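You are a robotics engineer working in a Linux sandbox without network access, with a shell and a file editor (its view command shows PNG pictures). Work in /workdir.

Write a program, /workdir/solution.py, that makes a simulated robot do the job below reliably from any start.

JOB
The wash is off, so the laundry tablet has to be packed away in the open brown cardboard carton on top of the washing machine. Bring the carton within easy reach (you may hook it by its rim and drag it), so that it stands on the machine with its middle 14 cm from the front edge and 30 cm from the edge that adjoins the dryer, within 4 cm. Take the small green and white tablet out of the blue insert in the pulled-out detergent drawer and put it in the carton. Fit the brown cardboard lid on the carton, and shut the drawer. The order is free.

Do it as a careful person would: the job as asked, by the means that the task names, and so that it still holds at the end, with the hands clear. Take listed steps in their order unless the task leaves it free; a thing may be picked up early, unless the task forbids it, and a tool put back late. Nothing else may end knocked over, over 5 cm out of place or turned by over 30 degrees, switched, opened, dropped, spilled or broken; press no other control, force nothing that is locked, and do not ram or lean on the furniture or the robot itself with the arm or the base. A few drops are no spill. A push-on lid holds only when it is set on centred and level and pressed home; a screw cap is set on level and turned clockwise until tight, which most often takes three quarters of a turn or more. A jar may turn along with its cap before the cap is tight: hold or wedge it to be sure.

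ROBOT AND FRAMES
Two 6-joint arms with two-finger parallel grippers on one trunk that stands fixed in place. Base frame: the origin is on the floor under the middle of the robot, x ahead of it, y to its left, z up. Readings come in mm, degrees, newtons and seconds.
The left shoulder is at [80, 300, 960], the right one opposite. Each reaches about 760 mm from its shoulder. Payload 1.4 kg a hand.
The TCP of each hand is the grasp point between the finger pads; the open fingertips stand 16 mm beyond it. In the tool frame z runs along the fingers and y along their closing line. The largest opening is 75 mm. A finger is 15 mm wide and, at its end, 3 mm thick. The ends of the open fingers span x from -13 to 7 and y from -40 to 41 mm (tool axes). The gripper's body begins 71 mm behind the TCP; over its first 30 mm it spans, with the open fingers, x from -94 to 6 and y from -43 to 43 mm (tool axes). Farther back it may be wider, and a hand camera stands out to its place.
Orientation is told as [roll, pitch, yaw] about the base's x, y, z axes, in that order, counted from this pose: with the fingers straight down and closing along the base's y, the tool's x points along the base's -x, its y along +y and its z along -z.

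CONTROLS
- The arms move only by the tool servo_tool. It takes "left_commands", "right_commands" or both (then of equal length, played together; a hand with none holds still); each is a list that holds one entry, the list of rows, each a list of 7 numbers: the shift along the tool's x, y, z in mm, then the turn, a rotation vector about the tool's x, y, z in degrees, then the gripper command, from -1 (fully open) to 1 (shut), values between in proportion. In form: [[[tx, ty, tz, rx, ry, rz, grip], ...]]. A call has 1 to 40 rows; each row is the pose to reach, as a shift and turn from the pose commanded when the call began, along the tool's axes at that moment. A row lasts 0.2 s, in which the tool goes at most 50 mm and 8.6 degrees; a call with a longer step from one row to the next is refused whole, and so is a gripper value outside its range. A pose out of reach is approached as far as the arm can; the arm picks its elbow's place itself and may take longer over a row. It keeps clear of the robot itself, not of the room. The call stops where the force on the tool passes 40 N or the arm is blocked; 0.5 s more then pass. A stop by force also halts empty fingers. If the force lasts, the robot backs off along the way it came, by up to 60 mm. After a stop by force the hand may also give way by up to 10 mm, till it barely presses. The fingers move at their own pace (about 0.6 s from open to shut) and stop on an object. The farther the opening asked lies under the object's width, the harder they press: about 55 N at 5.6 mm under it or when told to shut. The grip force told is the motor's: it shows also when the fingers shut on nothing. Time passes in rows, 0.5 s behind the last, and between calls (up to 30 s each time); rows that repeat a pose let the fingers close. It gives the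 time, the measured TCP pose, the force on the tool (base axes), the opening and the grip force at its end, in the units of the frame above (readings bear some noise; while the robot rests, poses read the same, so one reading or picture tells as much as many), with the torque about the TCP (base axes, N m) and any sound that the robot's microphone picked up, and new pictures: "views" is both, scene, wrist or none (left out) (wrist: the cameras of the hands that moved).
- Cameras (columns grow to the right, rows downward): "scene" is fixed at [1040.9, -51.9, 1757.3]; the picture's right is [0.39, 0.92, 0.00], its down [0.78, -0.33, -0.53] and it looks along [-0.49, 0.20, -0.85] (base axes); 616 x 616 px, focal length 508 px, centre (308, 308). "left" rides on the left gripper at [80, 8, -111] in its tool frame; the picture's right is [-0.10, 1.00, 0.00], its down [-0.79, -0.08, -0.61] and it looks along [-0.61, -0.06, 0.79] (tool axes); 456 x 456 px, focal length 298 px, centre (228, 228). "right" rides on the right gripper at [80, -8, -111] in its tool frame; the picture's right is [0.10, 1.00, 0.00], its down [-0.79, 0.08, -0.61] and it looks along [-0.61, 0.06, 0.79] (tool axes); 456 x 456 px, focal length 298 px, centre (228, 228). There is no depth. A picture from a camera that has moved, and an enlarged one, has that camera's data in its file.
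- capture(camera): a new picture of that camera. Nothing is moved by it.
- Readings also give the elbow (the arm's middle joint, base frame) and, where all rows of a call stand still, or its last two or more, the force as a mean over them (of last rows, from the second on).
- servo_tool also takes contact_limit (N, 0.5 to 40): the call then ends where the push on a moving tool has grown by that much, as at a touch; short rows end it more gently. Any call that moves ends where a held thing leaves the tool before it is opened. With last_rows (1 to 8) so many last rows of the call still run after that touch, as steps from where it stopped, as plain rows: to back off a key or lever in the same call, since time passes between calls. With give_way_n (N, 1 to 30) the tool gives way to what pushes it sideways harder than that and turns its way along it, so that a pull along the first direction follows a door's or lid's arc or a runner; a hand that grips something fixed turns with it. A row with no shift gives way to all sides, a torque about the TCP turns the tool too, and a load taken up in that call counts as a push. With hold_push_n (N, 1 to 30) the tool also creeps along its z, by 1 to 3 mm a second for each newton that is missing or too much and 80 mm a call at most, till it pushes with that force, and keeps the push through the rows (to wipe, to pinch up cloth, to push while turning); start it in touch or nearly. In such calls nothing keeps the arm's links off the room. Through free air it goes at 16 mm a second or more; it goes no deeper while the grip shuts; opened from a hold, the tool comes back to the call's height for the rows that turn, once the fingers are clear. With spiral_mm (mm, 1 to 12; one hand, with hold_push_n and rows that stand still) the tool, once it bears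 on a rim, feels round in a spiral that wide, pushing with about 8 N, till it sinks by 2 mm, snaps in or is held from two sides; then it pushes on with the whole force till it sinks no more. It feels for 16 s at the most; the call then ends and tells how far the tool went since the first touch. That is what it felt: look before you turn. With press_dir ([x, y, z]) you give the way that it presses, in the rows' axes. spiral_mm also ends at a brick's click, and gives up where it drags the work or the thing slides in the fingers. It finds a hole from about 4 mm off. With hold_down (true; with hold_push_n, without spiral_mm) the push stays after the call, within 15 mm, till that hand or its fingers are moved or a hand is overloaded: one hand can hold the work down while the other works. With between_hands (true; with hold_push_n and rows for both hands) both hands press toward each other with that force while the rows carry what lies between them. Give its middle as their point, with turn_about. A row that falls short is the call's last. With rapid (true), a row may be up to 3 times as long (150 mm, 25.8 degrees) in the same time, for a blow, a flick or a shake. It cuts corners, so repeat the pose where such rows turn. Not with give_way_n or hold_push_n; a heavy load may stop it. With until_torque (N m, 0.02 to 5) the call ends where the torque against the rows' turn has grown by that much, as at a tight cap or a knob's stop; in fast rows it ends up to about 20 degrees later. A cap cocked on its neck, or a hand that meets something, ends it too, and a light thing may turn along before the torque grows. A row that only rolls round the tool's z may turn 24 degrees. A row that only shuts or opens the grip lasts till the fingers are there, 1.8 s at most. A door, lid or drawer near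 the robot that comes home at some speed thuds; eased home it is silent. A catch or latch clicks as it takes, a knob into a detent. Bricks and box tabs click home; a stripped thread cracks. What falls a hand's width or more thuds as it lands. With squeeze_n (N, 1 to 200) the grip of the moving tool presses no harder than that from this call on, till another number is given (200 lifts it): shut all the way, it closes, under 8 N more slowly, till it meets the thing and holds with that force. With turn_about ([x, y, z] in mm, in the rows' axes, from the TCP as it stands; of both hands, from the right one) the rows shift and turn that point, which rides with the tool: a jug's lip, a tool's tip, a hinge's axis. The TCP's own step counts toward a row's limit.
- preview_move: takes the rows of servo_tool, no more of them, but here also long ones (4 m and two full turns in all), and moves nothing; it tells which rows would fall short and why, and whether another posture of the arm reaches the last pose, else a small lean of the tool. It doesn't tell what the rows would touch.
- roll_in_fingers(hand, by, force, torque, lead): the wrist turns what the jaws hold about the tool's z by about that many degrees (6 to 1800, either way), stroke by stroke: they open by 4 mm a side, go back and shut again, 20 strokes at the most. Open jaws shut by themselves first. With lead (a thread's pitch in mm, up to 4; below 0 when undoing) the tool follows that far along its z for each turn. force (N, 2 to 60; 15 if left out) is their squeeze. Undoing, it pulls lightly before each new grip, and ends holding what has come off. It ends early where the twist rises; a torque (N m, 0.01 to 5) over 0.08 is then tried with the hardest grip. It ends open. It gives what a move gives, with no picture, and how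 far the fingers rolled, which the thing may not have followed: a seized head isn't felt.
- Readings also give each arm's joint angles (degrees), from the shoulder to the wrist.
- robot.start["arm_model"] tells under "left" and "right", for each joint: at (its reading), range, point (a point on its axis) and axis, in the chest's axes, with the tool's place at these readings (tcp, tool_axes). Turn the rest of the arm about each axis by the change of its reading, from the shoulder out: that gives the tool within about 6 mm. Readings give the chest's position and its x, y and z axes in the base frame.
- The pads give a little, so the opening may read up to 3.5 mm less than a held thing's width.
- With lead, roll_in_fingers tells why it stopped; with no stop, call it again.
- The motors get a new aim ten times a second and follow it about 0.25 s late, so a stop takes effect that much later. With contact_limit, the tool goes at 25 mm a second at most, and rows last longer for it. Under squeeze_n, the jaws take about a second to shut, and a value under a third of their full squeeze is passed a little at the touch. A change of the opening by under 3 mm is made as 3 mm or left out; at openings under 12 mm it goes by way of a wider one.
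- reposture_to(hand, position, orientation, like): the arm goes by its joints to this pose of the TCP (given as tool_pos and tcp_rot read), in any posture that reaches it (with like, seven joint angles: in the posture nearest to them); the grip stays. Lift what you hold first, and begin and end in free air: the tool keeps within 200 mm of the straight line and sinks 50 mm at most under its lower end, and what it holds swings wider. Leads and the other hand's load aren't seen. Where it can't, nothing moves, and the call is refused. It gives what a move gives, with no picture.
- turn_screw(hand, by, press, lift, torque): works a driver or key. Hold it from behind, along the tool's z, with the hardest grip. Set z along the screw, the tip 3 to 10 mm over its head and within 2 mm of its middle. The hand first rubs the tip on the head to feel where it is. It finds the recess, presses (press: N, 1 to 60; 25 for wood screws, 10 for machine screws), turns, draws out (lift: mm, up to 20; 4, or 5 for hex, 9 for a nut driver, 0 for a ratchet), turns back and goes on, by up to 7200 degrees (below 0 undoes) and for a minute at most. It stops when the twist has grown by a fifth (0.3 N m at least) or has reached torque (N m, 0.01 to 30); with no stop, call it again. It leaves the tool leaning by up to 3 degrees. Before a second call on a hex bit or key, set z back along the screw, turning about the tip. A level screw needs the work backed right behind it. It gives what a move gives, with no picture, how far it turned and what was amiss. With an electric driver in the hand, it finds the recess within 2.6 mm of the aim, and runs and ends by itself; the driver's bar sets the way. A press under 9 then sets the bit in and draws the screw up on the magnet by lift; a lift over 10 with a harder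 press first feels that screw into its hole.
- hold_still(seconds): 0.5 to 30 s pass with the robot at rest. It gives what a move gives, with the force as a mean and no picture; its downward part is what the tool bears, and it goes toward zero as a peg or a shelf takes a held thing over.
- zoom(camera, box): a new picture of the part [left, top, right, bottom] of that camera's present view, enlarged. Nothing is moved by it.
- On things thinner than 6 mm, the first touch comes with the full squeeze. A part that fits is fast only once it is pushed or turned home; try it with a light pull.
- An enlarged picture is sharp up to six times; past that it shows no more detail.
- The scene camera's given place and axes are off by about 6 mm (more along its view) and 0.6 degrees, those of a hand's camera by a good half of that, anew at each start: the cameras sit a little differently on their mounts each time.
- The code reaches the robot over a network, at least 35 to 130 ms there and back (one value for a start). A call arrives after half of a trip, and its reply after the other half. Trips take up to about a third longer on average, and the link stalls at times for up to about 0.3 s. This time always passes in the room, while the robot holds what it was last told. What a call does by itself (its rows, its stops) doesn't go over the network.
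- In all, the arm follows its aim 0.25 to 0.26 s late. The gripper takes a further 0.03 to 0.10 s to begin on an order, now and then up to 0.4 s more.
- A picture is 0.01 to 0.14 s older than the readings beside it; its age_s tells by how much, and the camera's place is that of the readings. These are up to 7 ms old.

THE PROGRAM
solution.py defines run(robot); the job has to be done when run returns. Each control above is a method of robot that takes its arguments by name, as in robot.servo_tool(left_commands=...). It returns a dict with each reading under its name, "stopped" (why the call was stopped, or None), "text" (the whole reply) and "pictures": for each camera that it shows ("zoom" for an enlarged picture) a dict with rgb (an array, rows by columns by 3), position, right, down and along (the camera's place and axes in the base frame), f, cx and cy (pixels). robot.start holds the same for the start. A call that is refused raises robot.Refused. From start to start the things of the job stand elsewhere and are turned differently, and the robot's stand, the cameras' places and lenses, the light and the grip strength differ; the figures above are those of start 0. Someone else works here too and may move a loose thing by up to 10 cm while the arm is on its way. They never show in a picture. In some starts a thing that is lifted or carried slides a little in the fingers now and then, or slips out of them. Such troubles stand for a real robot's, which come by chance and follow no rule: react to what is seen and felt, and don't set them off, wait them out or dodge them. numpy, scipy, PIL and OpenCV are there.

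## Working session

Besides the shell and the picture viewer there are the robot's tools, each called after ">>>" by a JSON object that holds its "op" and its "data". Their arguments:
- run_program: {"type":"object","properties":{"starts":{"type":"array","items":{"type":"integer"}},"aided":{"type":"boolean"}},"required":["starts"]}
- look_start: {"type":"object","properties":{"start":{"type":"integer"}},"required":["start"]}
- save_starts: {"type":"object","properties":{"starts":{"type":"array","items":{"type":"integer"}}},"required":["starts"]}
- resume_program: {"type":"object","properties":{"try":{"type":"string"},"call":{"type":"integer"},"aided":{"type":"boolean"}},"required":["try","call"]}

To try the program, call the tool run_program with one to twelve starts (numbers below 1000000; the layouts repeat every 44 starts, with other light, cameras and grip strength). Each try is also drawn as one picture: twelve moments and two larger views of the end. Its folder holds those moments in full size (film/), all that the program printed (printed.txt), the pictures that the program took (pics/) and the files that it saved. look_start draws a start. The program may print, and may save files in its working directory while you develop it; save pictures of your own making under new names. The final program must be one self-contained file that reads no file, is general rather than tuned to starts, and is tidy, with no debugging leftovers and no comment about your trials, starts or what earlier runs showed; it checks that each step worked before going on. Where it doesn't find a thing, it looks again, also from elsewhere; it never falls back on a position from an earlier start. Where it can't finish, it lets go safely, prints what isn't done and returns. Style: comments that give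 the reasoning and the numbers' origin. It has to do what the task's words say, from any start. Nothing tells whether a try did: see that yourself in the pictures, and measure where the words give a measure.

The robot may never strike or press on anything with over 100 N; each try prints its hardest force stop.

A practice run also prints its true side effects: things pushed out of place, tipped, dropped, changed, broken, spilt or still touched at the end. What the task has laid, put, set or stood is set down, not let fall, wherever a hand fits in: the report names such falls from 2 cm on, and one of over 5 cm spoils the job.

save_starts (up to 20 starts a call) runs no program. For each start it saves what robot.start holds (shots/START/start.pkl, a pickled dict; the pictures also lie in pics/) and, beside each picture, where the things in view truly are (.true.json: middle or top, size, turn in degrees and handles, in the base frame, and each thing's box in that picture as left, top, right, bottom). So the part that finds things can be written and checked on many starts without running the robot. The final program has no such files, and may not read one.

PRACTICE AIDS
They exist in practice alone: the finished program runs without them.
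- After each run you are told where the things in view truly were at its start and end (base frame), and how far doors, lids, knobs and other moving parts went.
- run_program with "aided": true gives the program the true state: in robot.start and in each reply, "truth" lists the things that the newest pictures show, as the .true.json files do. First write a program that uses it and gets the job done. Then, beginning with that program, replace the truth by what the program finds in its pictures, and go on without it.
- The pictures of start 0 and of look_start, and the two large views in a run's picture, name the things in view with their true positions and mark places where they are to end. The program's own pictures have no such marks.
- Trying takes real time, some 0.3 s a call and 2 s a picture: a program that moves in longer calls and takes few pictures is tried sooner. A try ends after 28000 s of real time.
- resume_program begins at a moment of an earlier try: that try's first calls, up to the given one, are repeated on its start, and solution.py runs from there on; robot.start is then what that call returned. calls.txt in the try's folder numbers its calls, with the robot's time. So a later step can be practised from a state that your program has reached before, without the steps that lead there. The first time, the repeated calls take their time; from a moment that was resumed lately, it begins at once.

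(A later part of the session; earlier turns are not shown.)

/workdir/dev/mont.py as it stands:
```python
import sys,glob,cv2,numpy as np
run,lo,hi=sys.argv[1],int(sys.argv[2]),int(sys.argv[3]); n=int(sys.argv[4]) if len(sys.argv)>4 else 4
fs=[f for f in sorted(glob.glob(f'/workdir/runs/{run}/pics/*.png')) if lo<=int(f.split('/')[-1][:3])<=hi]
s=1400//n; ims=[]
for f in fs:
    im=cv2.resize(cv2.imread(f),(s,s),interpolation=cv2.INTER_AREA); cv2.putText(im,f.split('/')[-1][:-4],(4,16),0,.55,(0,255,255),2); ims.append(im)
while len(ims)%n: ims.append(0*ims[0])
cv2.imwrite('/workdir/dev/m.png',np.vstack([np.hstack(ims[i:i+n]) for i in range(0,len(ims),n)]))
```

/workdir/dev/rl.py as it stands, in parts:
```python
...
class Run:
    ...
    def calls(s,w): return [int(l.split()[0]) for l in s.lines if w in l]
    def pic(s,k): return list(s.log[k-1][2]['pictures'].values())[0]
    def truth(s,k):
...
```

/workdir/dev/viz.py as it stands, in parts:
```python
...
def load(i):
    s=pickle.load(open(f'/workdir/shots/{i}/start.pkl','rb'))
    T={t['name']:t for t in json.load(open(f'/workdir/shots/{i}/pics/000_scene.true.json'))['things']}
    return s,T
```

```bash
cd /workdir/runs/038_start206; cut -c1-200 notes.txt | head -30; awk '$1>=112 && $1<=128 || $1>=152 && $1<=182' trace.txt | cut -c1-330 | sed 's/advance\.//'
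```

```text
[12] C(341,406,44) L(-4,377,-34) carton[0.2, -0.7, 0.0, 0.2] lid[-2.0, 0.3, 0.5, -0.1] tablet[-0.3, -0.9, -0.0, 0.0] -> drag_carton left c3 dip27 to (165,241,44) 0s
fix carton 0.93 [ 4. -0.  4.]
[34] C(164,240,44) L(-4,377,-34) carton[-0.5, -0.8, 0.0, -0.2] lid[-2.0, 0.3, 0.5, -0.1] tablet[-0.3, -0.9, -0.0, -2.0] -> pack_tablet left c10 dip76 0s
fix insert 0.72 [11. -4. -5.]
tablet off [-0.2 -1.6  0. ] True
fix carton 0.86 [ 1.  2. -1.]
[61] C(164,240,44) L(-4,377,-34) carton[-0.9, -0.8, 0.0, -0.2] lid[-2.0, 0.3, 0.5, -0.1] -> shut_drawer right c6 dip30 0s
fix drawer 0.86 [-3. -2.  4.]
drawer -11.4 [ -2.1 -18.1   9.5]
[86] C(164,240,44) L(-3,377,-34) carton[-0.4, -0.7, 0.0, -0.2] lid[-1.8, 0.3, 0.5, -0.1] -> drag_carton left c2 dip51 to (175,241,-31) 2s
fix carton 0.94 [5. 2. 2.]
[108] C(177,240,-31) L(-4,377,-34) carton[-1.2, -0.7, 0.0, -0.2] lid[-2.0, 0.3, 0.5, -0.1] -> put_lid_on right c53 dip12 2s
fix lid 0.99 [-11.   9.  24.]
Setback: stopped in row 6 (right hand): the force on the tool passed its limit at 40 N (the readings are from after the stop); the commanded pose is now the measured one
[129] C(176,240,-31) L(4,387,-39) carton[-1.2, -0.7, 0.0, -0.2] lid[-2.2, 0.4, 0.5, -0.3] -> slide_lid left c4 dip78 to (-10,144,-39) 2s
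fix lid 1.0 [ 2.  1. -1.]
[148] C(178,240,-31) L(-7,144,-39) carton[-0.1, -0.6, 0.0, -0.1] lid[0.8, -0.3, 0.5, -0.3] -> put_lid_on right c11 dip12 2s
fix lid 1.0 [ 1. 11.  5.]
held change [ 2.2  0.7 -0.6  0.5  1.2  0.8]
Setback: the carton and the lid aren't both to be seen
Setback: the carton and the lid aren't both to be seen
Setback: the carton and the lid aren't both to be seen
Setback: the carton and the lid aren't both to be seen
Setback: the carton and the lid aren't both to be seen
Setback: the carton and the lid aren't both to be seen
Setback: the carton and the lid aren't both to be seen
Setback: the carton and the lid aren't both to be seen
Setback: the carton and the lid aren't both to be seen
Setback: the carton and the lid aren't both to be seen
Setback: the carton and the lid aren't both to be seen
112 put_lid_on.approach.settle.glide.play r x1 t158.6 [290.3, 263.6, 928.7] [-78.4, 0.3, 175.7] F[-0.7, -0.2, 1.7] gap 61.8 0.1  
113 put_lid_on.approach.settle.glide.play r x1 t159.4 [289.6, 263.4, 926.6] [-78.2, 0.1, 175.8] F[-1.3, -2.4, 3.0] gap 61.8 0.0  
114 put_lid_on.approach.hand_view 
115 put_lid_on.reach.glide.play r x4 t160.9 [275.3, 269.7, 929.9] [-76.4, -0.4, 176.6] F[0.0, -0.4, -3.1] gap 61.8 0.1  
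116 put_lid_on.reach.settle.glide.play r x2 t161.9 [277.2, 272.6, 945.9] [-77.4, -0.3, 176.3] F[0.7, -0.3, -2.3] gap 61.8 0.0  
117 put_lid_on.reach.settle.glide.play r x1 t162.7 [278.1, 272.7, 949.1] [-77.7, -0.2, 175.9] F[2.0, 2.8, -3.9] gap 61.8 0.0  
118 put_lid_on.take.reach.glide.play r x7 t164.6 [278.3, 276.3, 911.2] [-78.9, 0.2, 175.9] F[-1.5, -3.2, 1.9] gap 61.8 0.0  
119 put_lid_on.take.reach.settle.glide.play r x2 t165.6 [280.2, 278.8, 910.9] [-79.8, 0.7, 175.6] F[-0.5, -1.4, 2.4] gap 61.8 0.1  
120 put_lid_on.take.reach.settle.glide.play r x2 t166.5 [279.7, 279.4, 909.9] [-79.9, 0.7, 175.7] F[-2.1, -4.5, 3.8] gap 61.5 0.1  
121 put_lid_on.take.reach.settle.glide.play r x1 t167.3 [279.1, 280.2, 909.5] [-79.8, 0.8, 175.9] F[-3.1, -8.9, 6.1] gap 61.5 0.0  
122 put_lid_on.take.reach.glide.play r x6 t169.3 [280.0, 324.0, 913.7] [-81.6, 1.1, 176.5] F[-0.6, -3.6, 2.0] gap 61.8 0.1 stopped in row 6 (right hand): the force on the tool passed its limit at 40 N (the readings are from after the stop); the commanded pose is now the measured one ['stops so far: 1, the hardest at 40 N', 'stop
123 put_lid_on.take.grip.play r x1 t170.0 [279.5, 324.2, 914.0] [-81.6, 1.1, 176.5] F[-0.1, -0.8, 0.1] gap 61.8 0.2  ['stops so far: 1, the hardest at 40 N']
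124 put_lid_on.take.glide.play r x6 t171.8 [272.6, 277.0, 868.0] [-73.8, -1.5, 176.2] F[0.8, 4.5, -2.9] gap 61.8 0.1  ['stops so far: 1, the hardest at 40 N']
125 stand_back.travel.play r x29 t178.3 [303.1, -295.9, 1015.4] [-0.5, -14.1, 0.3] F[1.0, 0.5, -1.2] gap 61.8 0.1  ['stops so far: 1, the hardest at 40 N']
126 survey.wide_view 
127 survey.<genexpr>.find_apart.measure.close_view 
128 survey.<genexpr>.find_apart.measure.close_view 
152 put_lid_on.approach.settle.glide.play r x1 t213.9 [382.7, -48.3, 925.9] [77.6, 0.2, -24.4] F[-0.5, -1.0, 2.5] gap 61.8 0.0  ['stops so far: 1, the hardest at 40 N']
153 put_lid_on.approach.hand_view 
154 put_lid_on.reach.glide.play r x2 t215.1 [378.7, -38.0, 927.3] [77.9, 0.4, -23.7] F[-1.4, -1.1, 0.7] gap 61.8 0.0  ['stops so far: 1, the hardest at 40 N']
155 put_lid_on.reach.settle.glide.play r x1 t215.8 [382.3, -37.2, 929.6] [78.0, -0.1, -24.2] F[-0.2, -1.7, -0.9] gap 61.8 0.1  ['stops so far: 1, the hardest at 40 N']
156 put_lid_on.take.reach.glide.play r x7 t217.8 [385.3, -34.3, 884.7] [78.0, -0.1, -24.1] F[-3.5, -2.6, 5.0] gap 61.8 0.0  ['stops so far: 1, the hardest at 40 N']
157 put_lid_on.take.reach.settle.glide.play r x1 t218.5 [386.1, -33.1, 880.9] [78.4, 0.0, -24.4] F[-1.0, -0.2, 1.9] gap 61.8 0.0  ['stops so far: 1, the hardest at 40 N']
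158 put_lid_on.take.reach.glide.play r x6 t220.3 [404.0, 6.6, 870.6] [78.2, 0.1, -24.3] F[-1.7, -1.3, -0.5] gap 61.8 0.1  ['stops so far: 1, the hardest at 40 N']
159 put_lid_on.take.grip.play r x1 t222.8 [409.3, 10.0, 884.3] [81.1, -0.9, -24.4] F[-1.7, 0.1, 1.8] gap 28.0 18.3  ['stops so far: 1, the hardest at 40 N'] lid ([401.0, 88.0, 868.0], 142.0, 4)
160 put_lid_on.take.glide.play r x9 t225.2 [405.1, 7.4, 944.0] [77.2, 1.4, -24.8] F[1.2, -0.5, -3.6] gap 22.2 20.5  ['stops so far: 1, the hardest at 40 N'] lid ([391.0, 81.0, 911.0], 143.0, 19)
161 put_lid_on.take.settle.glide.play r x2 t226.2 [404.9, 7.9, 954.5] [78.0, 0.1, -24.6] F[0.9, -0.2, -4.2] gap 22.2 20.3  ['stops so far: 1, the hardest at 40 N'] lid ([392.0, 81.0, 922.0], 143.0, 18)
162 put_lid_on.measure_held.close_view 
163 put_lid_on.hold_lid_over_carton.travel.play r x17 t230.4 [571.0, 90.7, 1030.9] [97.8, -11.1, -18.8] F[-11.8, -4.9, 1.5] gap 22.2 20.2  ['stops so far: 1, the hardest at 40 N'] lid ([553.0, 170.0, 1011.0], 150.0, 9)
164 put_lid_on.hold_lid_over_carton.reach.glide.play r x2 t231.3 [571.8, 86.4, 1026.1] [100.4, -11.6, -19.4] F[0.6, 0.4, 2.1] gap 22.2 20.3  ['stops so far: 1, the hardest at 40 N'] lid ([555.0, 166.0, 1009.0], 149.0, 10)
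165 put_lid_on.hold_lid_over_carton.reach.settle.glide.play r x1 t232.1 [572.5, 85.2, 1021.5] [99.9, -11.4, -19.3] F[0.0, -0.4, 1.9] gap 22.0 20.4  ['stops so far: 1, the hardest at 40 N'] lid ([555.0, 165.0, 1004.0], 149.0, 10)
166 put_lid_on.hold_lid_over_carton.reach.settle.glide.play r x1 t232.8 [571.2, 85.6, 1018.6] [99.5, -11.2, -18.7] F[4.7, 2.6, 0.8] gap 22.0 20.4  ['stops so far: 1, the hardest at 40 N'] lid ([553.0, 164.0, 1000.0], 150.0, 10)
167 put_lid_on.hold_lid_over_carton.measure_held.close_view 
168 put_lid_on.hold_lid_over_carton.measure.close_view 
169 put_lid_on.reach.glide.play r x3 t234.4 [568.5, 84.7, 1000.0] [98.7, -11.9, -19.3] F[1.0, 0.8, 1.9] gap 22.0 19.6  ['stops so far: 1, the hardest at 40 N'] lid ([552.0, 163.0, 980.0], 149.0, 10)
170 put_lid_on.lower.glide.play r x5 t236.0 [568.3, 84.0, 981.6] [100.1, -12.6, -20.3] F[-5.7, -1.6, 2.3] gap 22.0 19.8  ['stops so far: 1, the hardest at 40 N'] lid ([554.0, 162.0, 963.0], 148.0, 11)
171 put_lid_on.lower.glide.play r x1 t236.7 [567.9, 83.8, 980.6] [100.5, -12.7, -20.3] F[-6.5, -2.2, 3.8] gap 22.0 20.1  ['stops so far: 1, the hardest at 40 N'] lid ([553.0, 162.0, 963.0], 148.0, 11)
172 put_lid_on.lower.glide.play r x1 t237.5 [567.8, 83.7, 979.5] [100.8, -12.8, -20.4] F[-7.8, -3.2, 4.6] gap 22.0 19.5  ['stops so far: 1, the hardest at 40 N'] lid ([553.0, 162.0, 962.0], 148.0, 12)
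173 put_lid_on.glide.play r x12 t240.4 [593.1, 73.5, 969.3] [102.9, -7.7, -19.2] F[2.3, 2.7, 1.1] gap 22.0 20.5  ['stops so far: 1, the hardest at 40 N'] carton ([590.0, 180.0, 898.0], 150.0, 0) tablet ([589.0, 184.0, 862.0], 153.0, 0) lid ([575.0, 153.0, 960.0], 150.0, 9)
174 put_lid_on.grip.play r x1 t241.6 [593.9, 70.2, 991.5] [106.0, -9.9, -19.8] F[1.8, 1.2, 5.5] gap 74.5 0.0  ['stops so far: 1, the hardest at 40 N'] carton ([595.0, 181.0, 898.0], 151.0, 0) tablet ([593.0, 185.0, 862.0], 154.0, 0) lid ([579.0, 154.0, 957.0], 150.0, 12)
175 put_lid_on.glide.play r x7 t243.5 [575.9, 22.1, 965.2] [103.4, -7.2, -20.7] F[3.3, -0.3, 1.2] gap 75.0 0.2  ['stops so far: 1, the hardest at 40 N'] carton ([574.0, 142.0, 931.0], 157.0, 46) tablet ([568.0, 136.0, 871.0], 157.0, 46) lid ([535.0, 73.0, 959.0], 150.0, 51)
176 stand_back.travel.play r x28 t249.8 [305.4, -300.2, 1019.6] [-0.3, -14.6, -0.4] F[2.7, -0.6, 3.1] gap 75.0 0.1  ['heard: thud', 'stops so far: 1, the hardest at 40 N'] carton ([553.0, 84.0, 916.0], 158.0, 90) tablet ([563.0, 118.0, 867.0], 158.0, 90) lid ([340.0, -58.0, 12.0], -3.0, 0)
177 survey.wide_view 
178 survey.<genexpr>.find_covered.measure_covered.close_view 
179 stand_back.travel.play l x7 t253.8 [82.1, 167.5, 921.6] [0.0, 9.2, -80.3] F[-1.1, -1.0, 1.9] gap 0.0 0.1  ['stops so far: 1, the hardest at 40 N']
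180 stand_back.travel.play r x4 t255.2 [290.4, -381.3, 1019.6] [-1.1, -14.6, -19.1] F[2.3, 0.6, 0.3] gap 75.0 0.0  ['stops so far: 1, the hardest at 40 N']
181 survey.wide_view 
182 survey.<genexpr>.find_covered.measure_covered.close_view 
```

```bash
cd /workdir; python3 dev/mont.py 038_start206 110 182
```

```text
(no output)
```

View /workdir/dev/m.png

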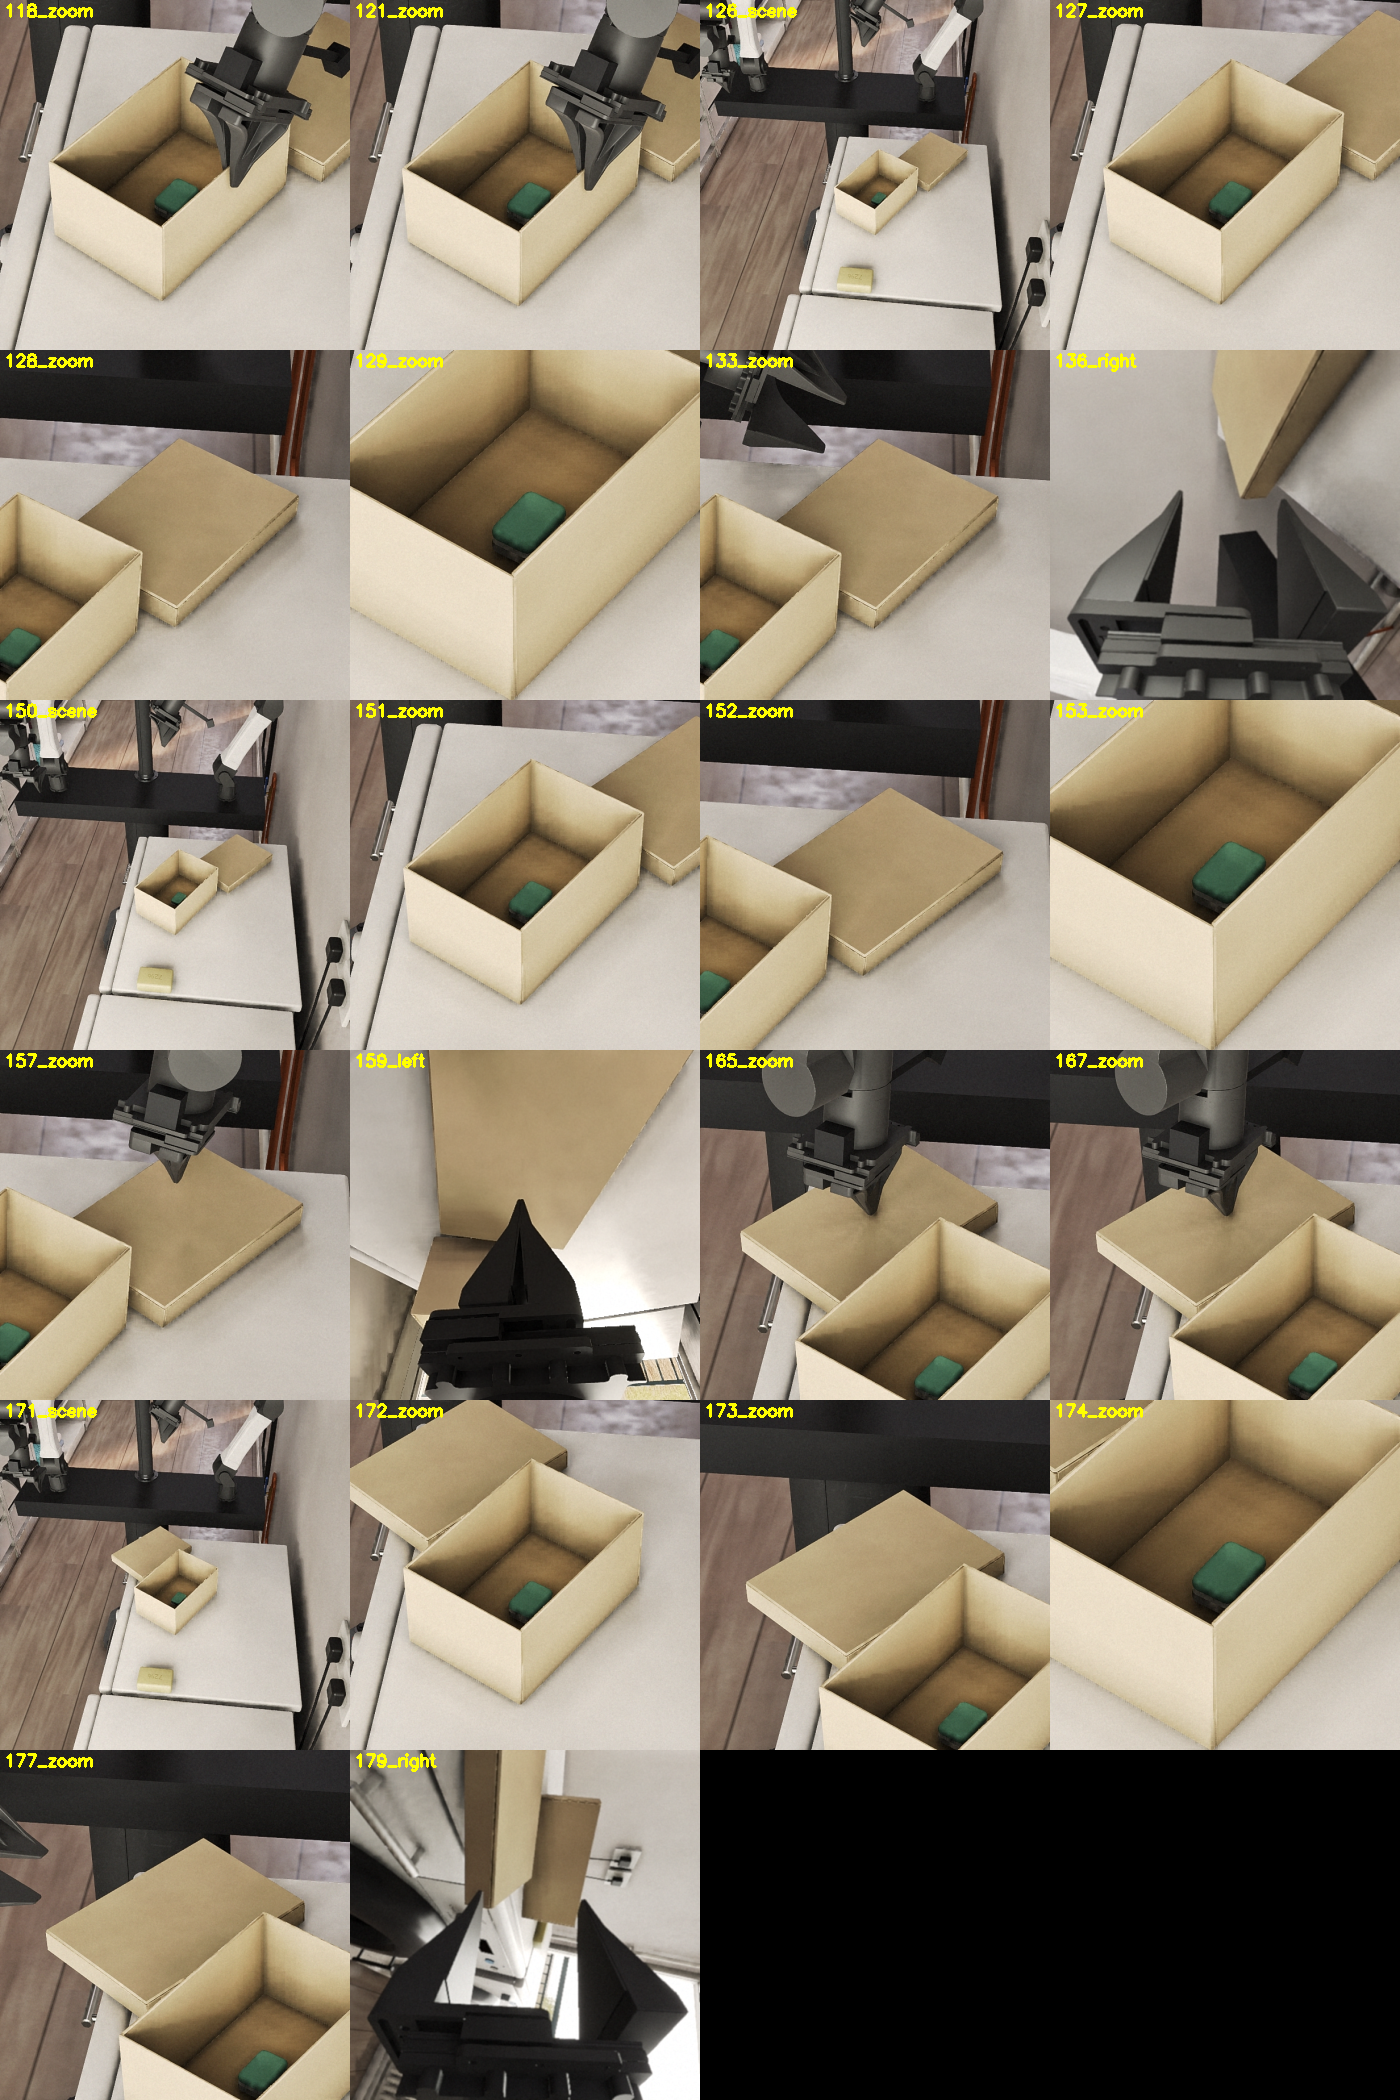

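```bash
cd /workdir/dev; cat rl.py; cat > mont.py <<'EOF'
"mont.py RUN call call ... [-n cols]"
import sys,cv2,numpy as np,pickle
a=sys.argv[1:]; n=3
if '-n' in a: i=a.index('-n'); n=int(a[i+1]); a=a[:i]
ims=[]; s=min(1380//n,560)
for x in a:
    if '_' in x: L=pickle.load(open(f'/workdir/runs/{x}/log.pkl','rb')); name=x; continue
    p=list(L[int(x)-1][2]['pictures'].values())[0]
    im=cv2.resize(np.ascontiguousarray(p['rgb'][...,::-1]),(s,s),interpolation=cv2.INTER_AREA); cv2.putText(im,name[9:]+':'+x,(4,16),0,.55,(0,255,255),2); ims.append(im)
while len(ims)%n: ims.append(0*ims[0])
cv2.imwrite('/workdir/dev/m.png',np.vstack([np.hstack(ims[i:i+n]) for i in range(0,len(ims),n)]))
EOF
python3 mont.py 038_start206 153 162 167
```

```text
"helpers to replay run logs"
import sys,pickle,glob,re
sys.path.insert(0,'/workdir/dev')
from sol import *
import viz
np.set_printoptions(linewidth=200,suppress=True,precision=2)
class Run:
    def __init__(s,name):
        s.d='/workdir/runs/'+name; s.log=pickle.load(open(s.d+'/log.pkl','rb')); s.lines=open(s.d+'/trace.txt').read().split('\n')
    def calls(s,w): return [int(l.split()[0]) for l in s.lines if w in l]
    def pic(s,k): return list(s.log[k-1][2]['pictures'].values())[0]
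    def truth(s,k):
        T={}
        for n,_,r in s.log[:k]:
            for t in r.get('truth') or []: T[t['name']]=t
        return T
    def scene(s,k,upto=None):
        "a scene whose robot replays the log from call k on; the machine is located as in the run"
        run=s
        class R:
            class Refused(Exception): pass
            n=k-1
            def capture(r,camera): r.n+=1; return run.log[r.n-1][2]
            def zoom(r,camera,box): r.n+=1; return run.log[r.n-1][2]
        def readings(k): return next(r for n,_,r in s.log[:k][::-1] if 'left_tool_pos' in r and n=='servo_tool')
        r=R(); r.start=dict(readings(k)); r.start['pictures']=viz.load(0)[0]['pictures']
        l=Link(r); sc=Scene(l,{h:Arm(l,h) for h in HANDS})
        c=s.calls('locate.wide')[-1]; r.n=c-1; l.readings=readings(c); sc.locate()
        r.n=k-1; l.readings=readings(k)
        return sc
```

View /workdir/dev/m.png

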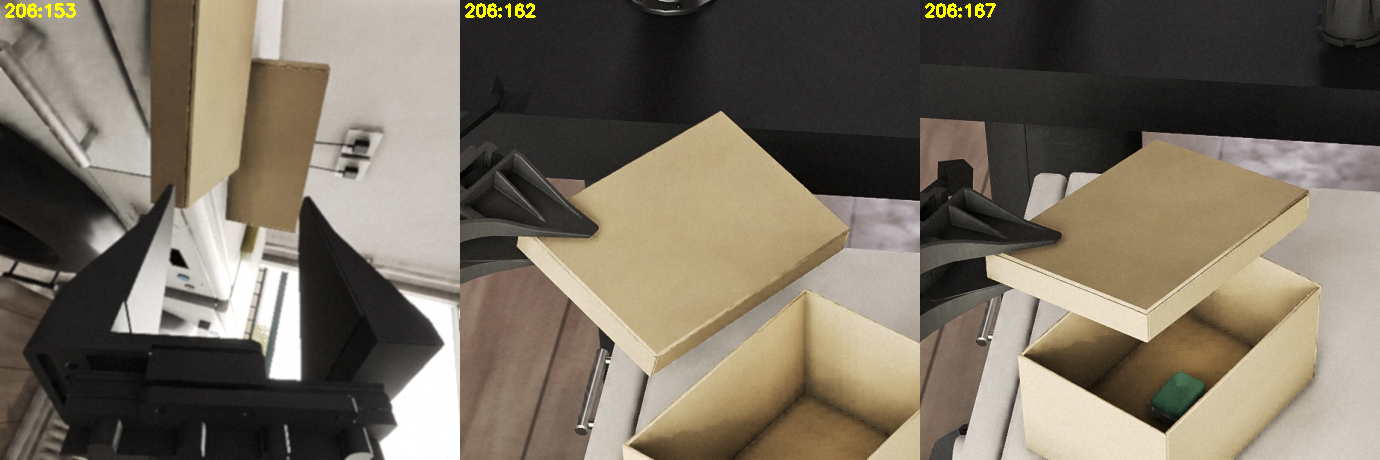

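```bash
cd /workdir/runs/038_start213; sed -E 's/ carton\[.*->/ ->/' notes.txt | cut -c1-150 | sed -n '12,45p'; awk '$1>=116 && $1<=134' trace.txt | cut -c1-520 | sed 's/put_lid_on\.//'
```

```text
[85] C(187,484,90) L(-67,343,-33) -> drag_carton left c2 dip33 to (166,242,90) 2s
fix carton 1.0 [ 4. -3. 11.]
[104] C(165,241,-90) L(-67,343,-33) -> put_lid_on right c9 dip12 1s
fix lid 1.0 [5. 5. 5.]
held change [ 7.2 -1.9  2.6 -0.1  0.5  1.1]
Setback: the hand fell short
Setback: the hand fell short
[138] C(165,241,-90) L(-66,352,-32) -> put_lid_on right c10 dip12 2s
fix lid 1.0 [6. 6. 5.]
held change [ 7.9 -1.9  2.  -0.1  0.6  1.2]
Setback: the hand fell short
[177] C(165,241,-90) L(-67,360,-32) -> put_lid_on right c15 dip12 2s
fix lid 1.0 [7. 5. 6.]
held change [ 8.  -2.1  5.6 -0.1  0.1  0.2]
Setback: the hand fell short
Setback: the hand fell short
[213] C(165,241,-90) L(-62,356,-30) -> put_lid_on right c10 dip12 1s
fix lid 1.0 [6. 6. 5.]
held change [ 9.6 -2.5  4.2 -0.3  0.1  0.2]
Setback: the hand fell short
Setback: the hand fell short
[252] C(165,241,-90) L(-62,360,-28) -> put_lid_on right c15 dip12 2s
fix lid 1.0 [6. 6. 5.]
held change [ 8.  -3.   3.2 -0.3  0.4  1.3]
Setback: the hand fell short
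[286] C(165,241,-90) L(-64,371,-29) -> put_lid_on right c11 dip12 1s
fix lid 1.0 [7. 6. 5.]
held change [ 5.2  1.6  2.4 -0.1  0.2 -0.1]
Setback: the hand fell short
[324] C(165,241,-90) L(-70,335,-17) -> drag_carton left c2 dip51 to (166,242,-75) 1s
fix carton 0.95 [12. -6.  3.]
[346] C(165,241,-74) L(-70,335,-17) -> put_lid_on right c12 dip12 1s
fix lid 1.0 [7. 4. 5.]
held change [ 5.  -5.9  3.  -0.1 -0.1 -0.3]
116 take.grip.play r x1 t171.6 [331.3, 202.7, 873.1] [-78.3, 0.3, 177.1] F[-1.6, -2.3, 1.6] gap 27.2 17.7   lid ([389.0, 236.0, 865.0], 147.0, 1)
117 take.glide.play r x9 t174.0 [329.6, 200.0, 940.1] [-76.8, -0.9, 177.3] F[0.7, 1.0, -3.9] gap 24.2 20.6   lid ([385.0, 236.0, 921.0], 149.0, 12)
118 take.settle.glide.play r x2 t174.9 [330.8, 201.5, 952.9] [-77.3, -0.5, 177.3] F[1.1, 0.2, -4.2] gap 24.2 19.9   lid ([386.0, 238.0, 935.0], 149.0, 12)
119 measure_held.close_view 
120 hold_lid_over_carton.travel.play r x36 t183.1 [526.4, 170.6, 1023.0] [-90.1, 11.4, 118.6] F[1.5, 0.8, 0.9] gap 24.2 20.6   lid ([598.0, 143.0, 1028.0], 90.0, 11)
121 hold_lid_over_carton.reach.glide.play r x3 t184.3 [526.9, 172.3, 999.0] [-89.1, 11.9, 118.9] F[0.3, 0.8, 2.4] gap 24.2 20.3   lid ([599.0, 144.0, 1004.0], 90.0, 11)
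122 hold_lid_over_carton.reach.settle.glide.play r x1 t185.1 [526.5, 173.6, 1000.4] [-89.7, 11.6, 119.5] F[0.0, 0.5, 1.4] gap 24.2 20.3   lid ([598.0, 147.0, 1005.0], 91.0, 11)
123 hold_lid_over_carton.measure_held.close_view 
124 hold_lid_over_carton.measure.close_view 
125 reach.glide.play r x3 t186.5 [521.4, 174.4, 980.8] [-89.6, 11.6, 118.4] F[-3.2, -4.1, 3.5] gap 24.2 20.5   lid ([594.0, 146.0, 986.0], 90.0, 11)
126 lower.glide.play r x6 t187.3 [521.5, 174.4, 981.0] [-89.6, 11.6, 118.4] F[-0.5, -1.7, 2.5] gap 24.2 21.2  ['right hand out of reach, approached as far as the arm can: row 1 (row 1: the arm would meet the other arm; short by 4.0 mm and 0.0 degrees)']
127 lower.glide.play r x6 t188.1 [521.5, 174.4, 981.0] [-89.6, 11.6, 118.4] F[-0.1, -1.7, 1.5] gap 24.2 20.3  ['right hand out of reach, approached as far as the arm can: row 1 (row 1: the arm would meet the other arm; short by 5.0 mm and 0.0 degrees)']
128 stand_back.end_errand.glide.play r x16 t189.0 [521.5, 174.4, 981.0] [-89.6, 11.6, 118.4] F[-0.2, -1.5, 0.5] gap 24.2 20.9  ['right hand out of reach, approached as far as the arm can: row 2 (row 2: the arm would meet the other arm; short by 15.0 mm and 1.0 degrees)']
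129 stand_back.end_errand.glide.play r x1 t189.8 [521.5, 174.4, 981.0] [-89.6, 11.6, 118.4] F[-0.4, -1.8, 2.1] gap 24.2 20.5  
130 stand_back.end_errand.travel.play r x27 t196.0 [333.2, 206.8, 965.2] [-79.8, 1.4, 176.4] F[-0.3, -0.4, 2.4] gap 24.2 20.7   lid ([390.0, 243.0, 952.0], 148.0, 9)
131 stand_back.end_errand.glide.play r x11 t198.8 [333.2, 209.9, 886.0] [-81.7, 2.5, 176.8] F[-2.9, -5.2, 6.2] gap 24.2 20.0   lid ([390.0, 246.0, 876.0], 148.0, 7)
132 stand_back.end_errand.grip.play r x1 t199.7 [331.7, 208.0, 871.3] [-79.4, 1.3, 176.9] F[-1.3, -1.7, 1.6] gap 62.2 0.0   lid ([389.0, 243.0, 862.0], 148.0, 0)
133 stand_back.end_errand.glide.play r x5 t201.3 [328.6, 163.5, 867.4] [-78.0, -0.2, 177.0] F[1.8, 3.6, -3.0] gap 62.2 0.1  
134 stand_back.travel.play r x29 t207.8 [298.7, -297.6, 1003.6] [0.6, -15.7, -0.2] F[-2.2, 0.3, -2.3] gap 62.2 0.1  
```

```bash
cd /workdir/runs/038_start207; cut -c1-170 notes.txt | sed -n '12,32p'; awk '$1>=124 && $1<=168' trace.txt | grep -E 'lid \(' | cut -c1-330 | sed 's/put_lid_on\.//; s/tablet ([^)]*)//'; cd ../../dev; python3 mont.py 038_start207 $(grep -E 'measure_held|measure_covered|stands_still' ../runs/038_start207/trace.txt | awk '$1>120 && $1<173{print $1}' | tr '\n' ' ') -n 5
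```

```text
[109] C(165,241,11) L(-68,217,19) carton[-0.0, -0.6, 0.0, 0.1] lid[-1.8, -1.1, 0.5, -0.5] -> put_lid_on right c18 dip12 2s
fix lid 1.0 [-3.  6.  8.]
held change [2.1 0.3 5.8 1.  0.7 0.3]
[139] C(175,248,9) L(177,222,13) carton[1.6, -0.9, 0.0, 0.3] lid[0.0, -1.5, -1.5, 0.1] -> nudge_lid right c1 dip4 0s
fix lid 1.0 [-5. -2.  8.]
[153] C(177,260,7) L(178,234,10) carton[1.5, -0.7, 0.0, -0.4] lid[1.1, -1.3, -1.2, 0.3] -> nudge_lid right c2 dip4 0s
fix lid 1.0 [-3. -1.  9.]
[168] C(180,272,4) L(193,243,7) carton[1.2, -1.6, 0.0, 0.5] lid[15.6, -4.2, 7.8, -0.1] -> nudge_lid right c2 dip12 0s
Setback: the lid has been moved
[174] C(180,272,3) L(193,243,7) carton[1.1, -1.6, 0.0, 0.3] lid[15.5, -4.2, 7.8, -0.1] -> nudge_lid right c2 dip12 0s
Setback: the lid has been moved
[180] C(180,272,3) L(193,243,7) carton[1.0, -1.4, 0.0, 0.3] lid[15.7, -4.2, 7.9, -0.1] -> nudge_lid right c2 dip12 0s
Setback: the lid has been moved
[186] C(180,272,3) L(193,243,7) carton[1.0, -1.5, 0.0, 0.4] lid[15.1, -4.1, 7.5, -0.1] -> nudge_lid right c2 dip12 0s
Setback: the lid has been moved
[192] C(180,272,4) L(193,243,7) carton[1.3, -1.7, 0.0, 0.5] lid[15.2, -4.1, 7.6, -0.1] -> nudge_lid right c2 dip12 0s
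Setback: the lid has been moved
[198] C(179,272,3) L(192,243,7) carton[0.8, -1.5, 0.0, 0.4] lid[14.7, -4.6, 8.6, -0.3] -> nudge_lid right c2 dip12 0s
Setback: the lid has been moved
[204] C(180,272,4) L(193,243,7) carton[1.2, -1.6, 0.0, 0.4] lid[15.1, -4.1, 7.6, -0.1] -> nudge_lid right c2 dip12 0s
Setback: the lid has been moved
125 hold_lid_over_carton.travel.play r x16 t171.3 [540.2, 116.3, 1008.6] [-96.9, 6.5, 176.4] F[-5.0, -2.7, 0.9] gap 24.4 19.4   lid ([614.0, 202.0, 1018.0], -169.0, 9)
126 hold_lid_over_carton.reach.glide.play r x2 t172.3 [542.5, 115.9, 997.2] [-97.9, 7.9, 176.7] F[-6.7, -2.5, 3.4] gap 24.4 19.8   lid ([615.0, 202.0, 1009.0], -169.0, 11)
129 reach.glide.play r x4 t173.9 [541.1, 115.8, 977.6] [-97.4, 8.5, 176.5] F[0.0, 0.2, 1.7] gap 23.9 18.1   lid ([612.0, 201.0, 985.0], -168.0, 9)
130 reach.settle.glide.play r x1 t174.8 [540.1, 115.6, 973.3] [-97.1, 9.2, 176.0] F[4.5, 2.6, -1.5] gap 23.9 18.4   lid ([612.0, 199.0, 980.0], -168.0, 9)
131 lower.glide.play r x5 t176.3 [538.9, 114.8, 958.8] [-97.5, 9.7, 175.9] F[-7.5, -4.9, 4.4] gap 23.9 17.7   lid ([611.0, 198.0, 969.0], -169.0, 10)
132 lower.glide.play r x2 t177.3 [538.7, 114.3, 957.1] [-98.4, 11.0, 175.7] F[-1.6, -0.4, 2.0] gap 23.9 18.2   lid ([611.0, 198.0, 970.0], -169.0, 12)
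133 lower.glide.play r x2 t178.3 [538.9, 114.9, 955.1] [-99.1, 12.0, 175.6] F[-4.0, -2.5, 4.7] gap 23.9 17.8   lid ([610.0, 198.0, 971.0], -169.0, 13)
134 glide.play r x12 t181.2 [567.3, 128.4, 951.8] [-95.4, 2.8, 177.9] F[-5.0, -2.7, 4.1] gap 24.4 19.5   carton ([630.0, 240.0, 898.0], 9.0, 0)  lid ([632.0, 215.0, 955.0], -167.0, 6)
135 grip.play r x1 t182.2 [571.3, 126.9, 932.1] [-93.4, -0.6, 177.2] F[-3.3, -0.5, 1.9] gap 74.9 0.1   lid ([633.0, 215.0, 955.0], -167.0, 7)
148 nudge_lid.glide.play r x5 t204.9 [583.8, 130.3, 971.6] [-86.3, 1.1, 174.4] F[-6.3, -4.0, 1.1] gap 16.1 0.1   carton ([632.0, 252.0, 898.0], 7.0, 0)  lid ([633.0, 227.0, 955.0], -170.0, 7)
163 nudge_lid.glide.play r x5 t224.7 [577.6, 145.7, 971.8] [-86.7, 0.7, 156.8] F[-7.5, -5.2, 2.2] gap 16.1 0.5   carton ([635.0, 265.0, 898.0], 3.0, 0)  lid ([634.0, 239.0, 955.0], -173.0, 7)
```

View /workdir/dev/m.png

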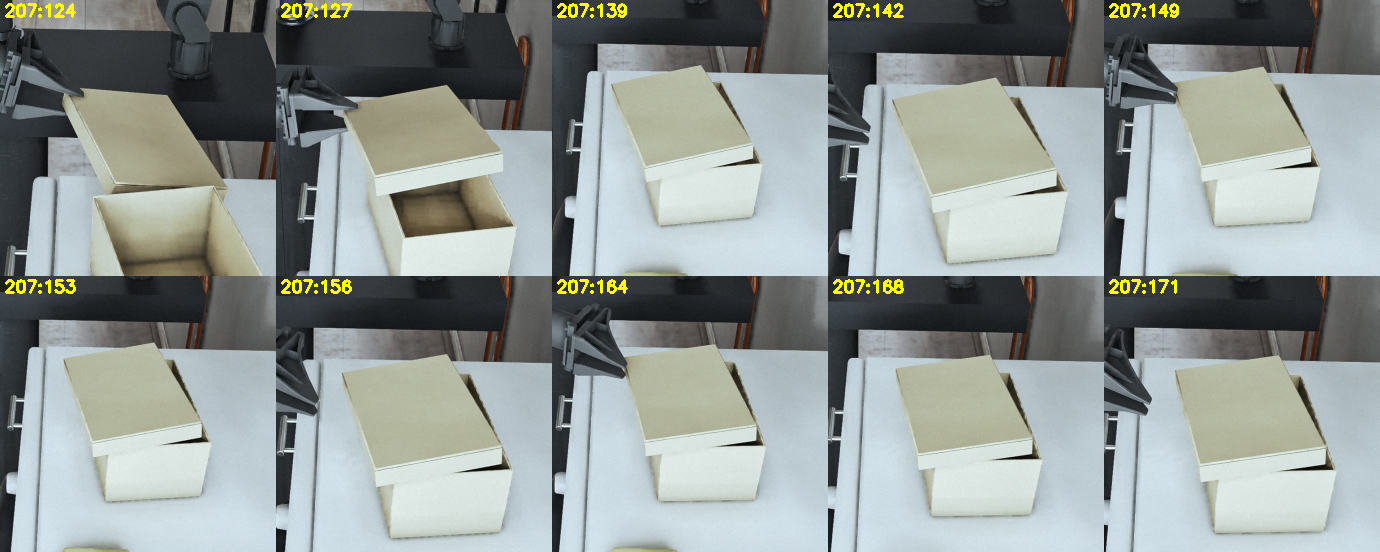

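```bash
cd /workdir/runs/038_start205; cut -c1-170 notes.txt | sed -n '15,50p'; awk '$1>=146 && $1<=256' trace.txt | grep -E 'lid \(' | cut -c1-330 | sed 's/put_lid_on\.//; s/tablet ([^)]*)//; s/.glide.play//'; cd ..; grep -h 'out of reach' 038_start{200,214}/trace.txt | sed -E 's/ F\[.*approached as far as the arm can//; s/.glide.play//' | cut -c1-200 | head -12
```

```text
fix lid 0.95 [-1. -7.  2.]
held change [ 2.4 -9.7 -4.2 -9.3  1.7  0.8]
[158] C(171,218,-36) L(155,194,-40) carton[-0.4, 2.5, 0.0, -0.0] lid[-1.1, 2.8, -1.1, -0.2] -> nudge_lid left c3 dip22 0s
fix lid 0.84 [0. 7. 3.]
[170] C(181,230,-29) L(169,205,-33) carton[-1.2, 3.4, 0.0, 0.0] lid[-0.3, 3.0, -0.1, 0.1] -> nudge_lid left c4 dip4 0s
fix lid 0.62 [-7.  1. 11.]
[185] C(183,239,-26) L(173,212,-30) carton[-1.3, 3.3, 0.0, -0.3] lid[-0.4, 3.5, 0.2, -0.0] -> nudge_lid left c4 dip12 0s
fix lid 0.66 [-2. 10.  5.]
[201] C(195,253,-18) L(190,224,-22) carton[-1.6, 2.4, 0.0, -0.2] lid[0.9, 3.9, 2.5, 0.2] -> nudge_lid left c5 dip12 0s
fix lid 0.86 [-3. 10.  3.]
[214] C(201,267,-12) L(199,238,-15) carton[-1.3, 2.5, 0.0, 0.2] lid[0.4, 3.5, 1.6, -0.2] -> nudge_lid left c5 dip22 0s
fix lid 0.8 [-7.  4.  2.]
[228] C(204,277,-8) L(204,248,-11) carton[-2.1, 3.1, 0.0, 0.4] lid[0.5, 3.7, 2.1, 0.2] -> nudge_lid left c7 dip34 0s
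fix lid 0.87 [-5.  5. -0.]
[242] C(207,292,-2) L(212,261,-5) carton[-1.3, 2.6, 0.0, 0.5] lid[4.3, 3.6, 7.1, 0.0] -> nudge_lid left c7 dip22 0s
fix lid 0.81 [-7.  3. -3.]
stroke 39 [  1. -15.  48.]
[256] C(208,303,2) L(210,301,2) carton[-1.8, 2.9, 0.0, 0.4] lid[-0.0, 3.0, 1.6, 0.3] -> press_lid left c3 dip65 0s
fix lid 0.85 [-1. 10.  9.]
[269] C(208,303,2) L(210,301,2) carton[-1.9, 2.9, 0.0, 0.4] lid[0.1, 3.0, 1.7, 0.3] -> slide_lid left c6 dip52 to (179,238,2) 0s
fix lid 1.0 [-2. 15. 17.]
Setback: the finger has slipped on the lid
[284] C(196,245,10) L(195,243,10) carton[-1.2, 2.8, 0.0, 0.0] lid[-1.1, 2.6, 0.0, 0.1] -> None  0s
Done.
146 hold_lid_over_carton.reach.settle l x1 t220.0 [561.5, 508.2, 990.4] [80.9, 8.2, -22.3] F[1.1, -1.1, 0.6] gap 24.1 17.9   lid ([462.0, 555.0, 998.0], -173.0, 11)
149 reach l x5 t221.8 [557.5, 516.1, 968.7] [90.3, 9.9, -21.2] F[0.9, -1.4, 0.7] gap 24.1 18.5   lid ([463.0, 559.0, 979.0], -172.0, 9)
150 lower l x5 t223.4 [556.5, 517.0, 952.2] [91.0, 9.9, -21.1] F[-1.4, -0.9, 3.6] gap 24.1 18.8   lid ([462.0, 560.0, 963.0], -172.0, 10)
151 lower l x2 t224.4 [557.8, 517.9, 948.1] [91.3, 10.0, -21.3] F[-3.5, -0.9, 4.8] gap 24.1 18.6   lid ([463.0, 558.0, 962.0], -171.0, 11)
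152 lower l x1 t225.1 [558.4, 518.1, 945.1] [91.3, 10.1, -21.4] F[-5.7, -1.0, 5.8] gap 24.1 19.4   lid ([463.0, 558.0, 962.0], -171.0, 12)
153 l x12 t228.1 [532.2, 512.7, 943.3] [94.5, 4.0, -23.1] F[4.0, 0.1, 2.1] gap 24.8 21.7   carton ([433.0, 591.0, 898.0], 9.0, 0)  lid ([440.0, 563.0, 952.0], -176.0, 11)
154 grip.play l x1 t229.2 [525.5, 513.7, 931.8] [93.8, 3.7, -21.7] F[0.7, 0.1, 1.0] gap 74.5 0.1   lid ([440.0, 563.0, 952.0], -175.0, 11)
165 nudge_lid l x5 t249.6 [499.5, 511.7, 943.5] [68.1, 1.2, -20.7] F[0.7, -0.1, -0.8] gap 15.6 0.1   carton ([432.0, 606.0, 898.0], 16.0, 0) lid ([441.0, 580.0, 952.0], -168.0, 11)
180 nudge_lid l x5 t268.4 [497.0, 528.1, 955.8] [86.0, -0.6, -29.5] F[3.3, -0.6, -1.7] gap 15.6 0.0   carton ([428.0, 614.0, 898.0], 19.0, 0) lid ([439.0, 588.0, 952.0], -165.0, 11)
196 nudge_lid l x5 t289.0 [498.9, 551.2, 952.5] [77.7, -0.3, -26.3] F[3.8, -0.2, -0.9] gap 15.6 0.0   carton ([427.0, 633.0, 898.0], 27.0, 0) lid ([441.0, 608.0, 952.0], -157.0, 11)
209 nudge_lid l x5 t306.6 [505.8, 579.7, 943.4] [77.7, 0.6, -18.6] F[4.5, 0.7, -2.1] gap 15.6 0.0   carton ([421.0, 647.0, 898.0], 33.0, 0) lid ([438.0, 624.0, 952.0], -150.0, 11)
223 nudge_lid l x5 t325.1 [498.4, 595.7, 955.2] [68.2, -0.4, -11.2] F[6.4, -0.2, 0.0] gap 15.6 0.3   carton ([416.0, 656.0, 898.0], 37.0, 0) lid ([434.0, 635.0, 952.0], -146.0, 11)
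237 nudge_lid l x5 t344.2 [498.4, 612.0, 956.1] [56.3, -0.2, -7.5] F[8.3, 1.4, 0.2] gap 15.6 0.0   carton ([407.0, 669.0, 898.0], 43.0, 0) lid ([427.0, 650.0, 952.0], -140.0, 12)
238 nudge_lid.measure_covered.close_view  lid ([427.0, 650.0, 952.0], -140.0, 11)
239 nudge_lid.visit l x3 t345.7 [516.3, 586.7, 962.2] [56.2, -1.1, -7.8] F[-11.6, -2.4, -1.3] gap 15.6 0.1   lid ([427.0, 650.0, 952.0], -140.0, 12)
249 nudge_lid l x5 t361.9 [495.3, 635.3, 945.5] [68.4, 1.2, -1.3] F[7.8, 1.7, -1.8] gap 15.6 0.1   carton ([406.0, 670.0, 898.0], 44.0, 0) lid ([416.0, 660.0, 946.0], -135.0, 11)
251 nudge_lid l x3 t363.5 [479.9, 651.2, 949.8] [68.3, 1.1, -1.4] F[9.2, 1.4, -0.2] gap 15.6 0.2   carton ([401.0, 677.0, 898.0], 47.0, 0) lid ([403.0, 675.0, 947.0], -132.0, 9)
252 nudge_lid.measure_covered.close_view  lid ([402.0, 676.0, 942.0], -133.0, 5)
253 nudge_lid.visit l x3 t365.0 [500.1, 628.8, 960.8] [68.5, 0.0, -1.7] F[-7.6, -0.4, -0.6] gap 15.6 0.1   lid ([401.0, 677.0, 936.0], -133.0, 0)
147 put_lid_on.reach r x3 t209.4 [465.5, 201.7, 1001.8] [-97.2, 11.2, 130.9]: row 2 (row 2: the arm would meet the other arm; short by 6.0 mm and 1.0 degrees)'] lid ([588.0, 234.0, 999.0], -136.0, 15)
148 put_lid_on.reach.settle r x2 t210.1 [465.1, 201.9, 1000.3] [-97.1, 11.1, 130.9]: row 1 (row 1: the arm would meet the other arm; short by 6.0 mm and 1.0 degrees)'] lid ([588.0, 234.0, 997.0], -136
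149 put_lid_on.reach.settle r x2 t210.9 [464.9, 201.8, 1000.3] [-97.1, 11.1, 131.0]: row 1 (row 1: the arm would meet the other arm; short by 5.0 mm and 1.0 degrees)'] lid ([588.0, 234.0, 996.0], -136
150 stand_back.end_errand r x12 t212.1 [465.0, 201.6, 999.2] [-97.0, 11.2, 131.0]: row 2 (row 2: the arm would meet the other arm; short by 13.0 mm and 2.0 degrees)'] lid ([587.0, 234.0, 996.0], -136.
152 stand_back.end_errand r x11 t220.8 [322.7, 221.1, 909.6] [-86.2, 4.0, 179.6]: row 11 (row 11: the arm would meet the other arm; short by 6.0 mm and 0.0 degrees)'] lid ([392.0, 317.0, 878.0], -90.0
173 put_lid_on.lower r x5 t253.4 [511.5, 148.6, 957.8] [-90.8, 9.6, 117.8]: row 1 (row 1: the arm would meet the other arm; short by 5.0 mm and 0.0 degrees)'] lid ([589.0, 128.0, 986.0], -60.0, 10)
174 put_lid_on.lower r x5 t254.2 [511.5, 148.6, 957.8] [-90.8, 9.6, 117.8]: row 1 (row 1: the arm would meet the other arm; short by 5.0 mm and 0.0 degrees)']
175 stand_back.end_errand r x18 t255.2 [511.5, 148.6, 957.8] [-90.8, 9.6, 117.8]: row 2 (row 2: the arm would meet the other arm; short by 13.0 mm and 0.0 degrees)']
214 put_lid_on r x12 t317.7 [515.0, 144.8, 947.6] [-95.3, -4.6, 120.5]: row 8 (row 8: the arm would meet the other arm; short by 4.0 mm and 1.0 degrees)'] carton ([620.0, 132.0, 898.0], -61.0, 0) lid 
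216 put_lid_on r x7 t319.7 [515.0, 144.7, 947.3] [-95.3, -4.6, 120.5]: row 1 (row 1: the arm would meet the other arm; short by 7.0 mm and 0.0 degrees)']
```

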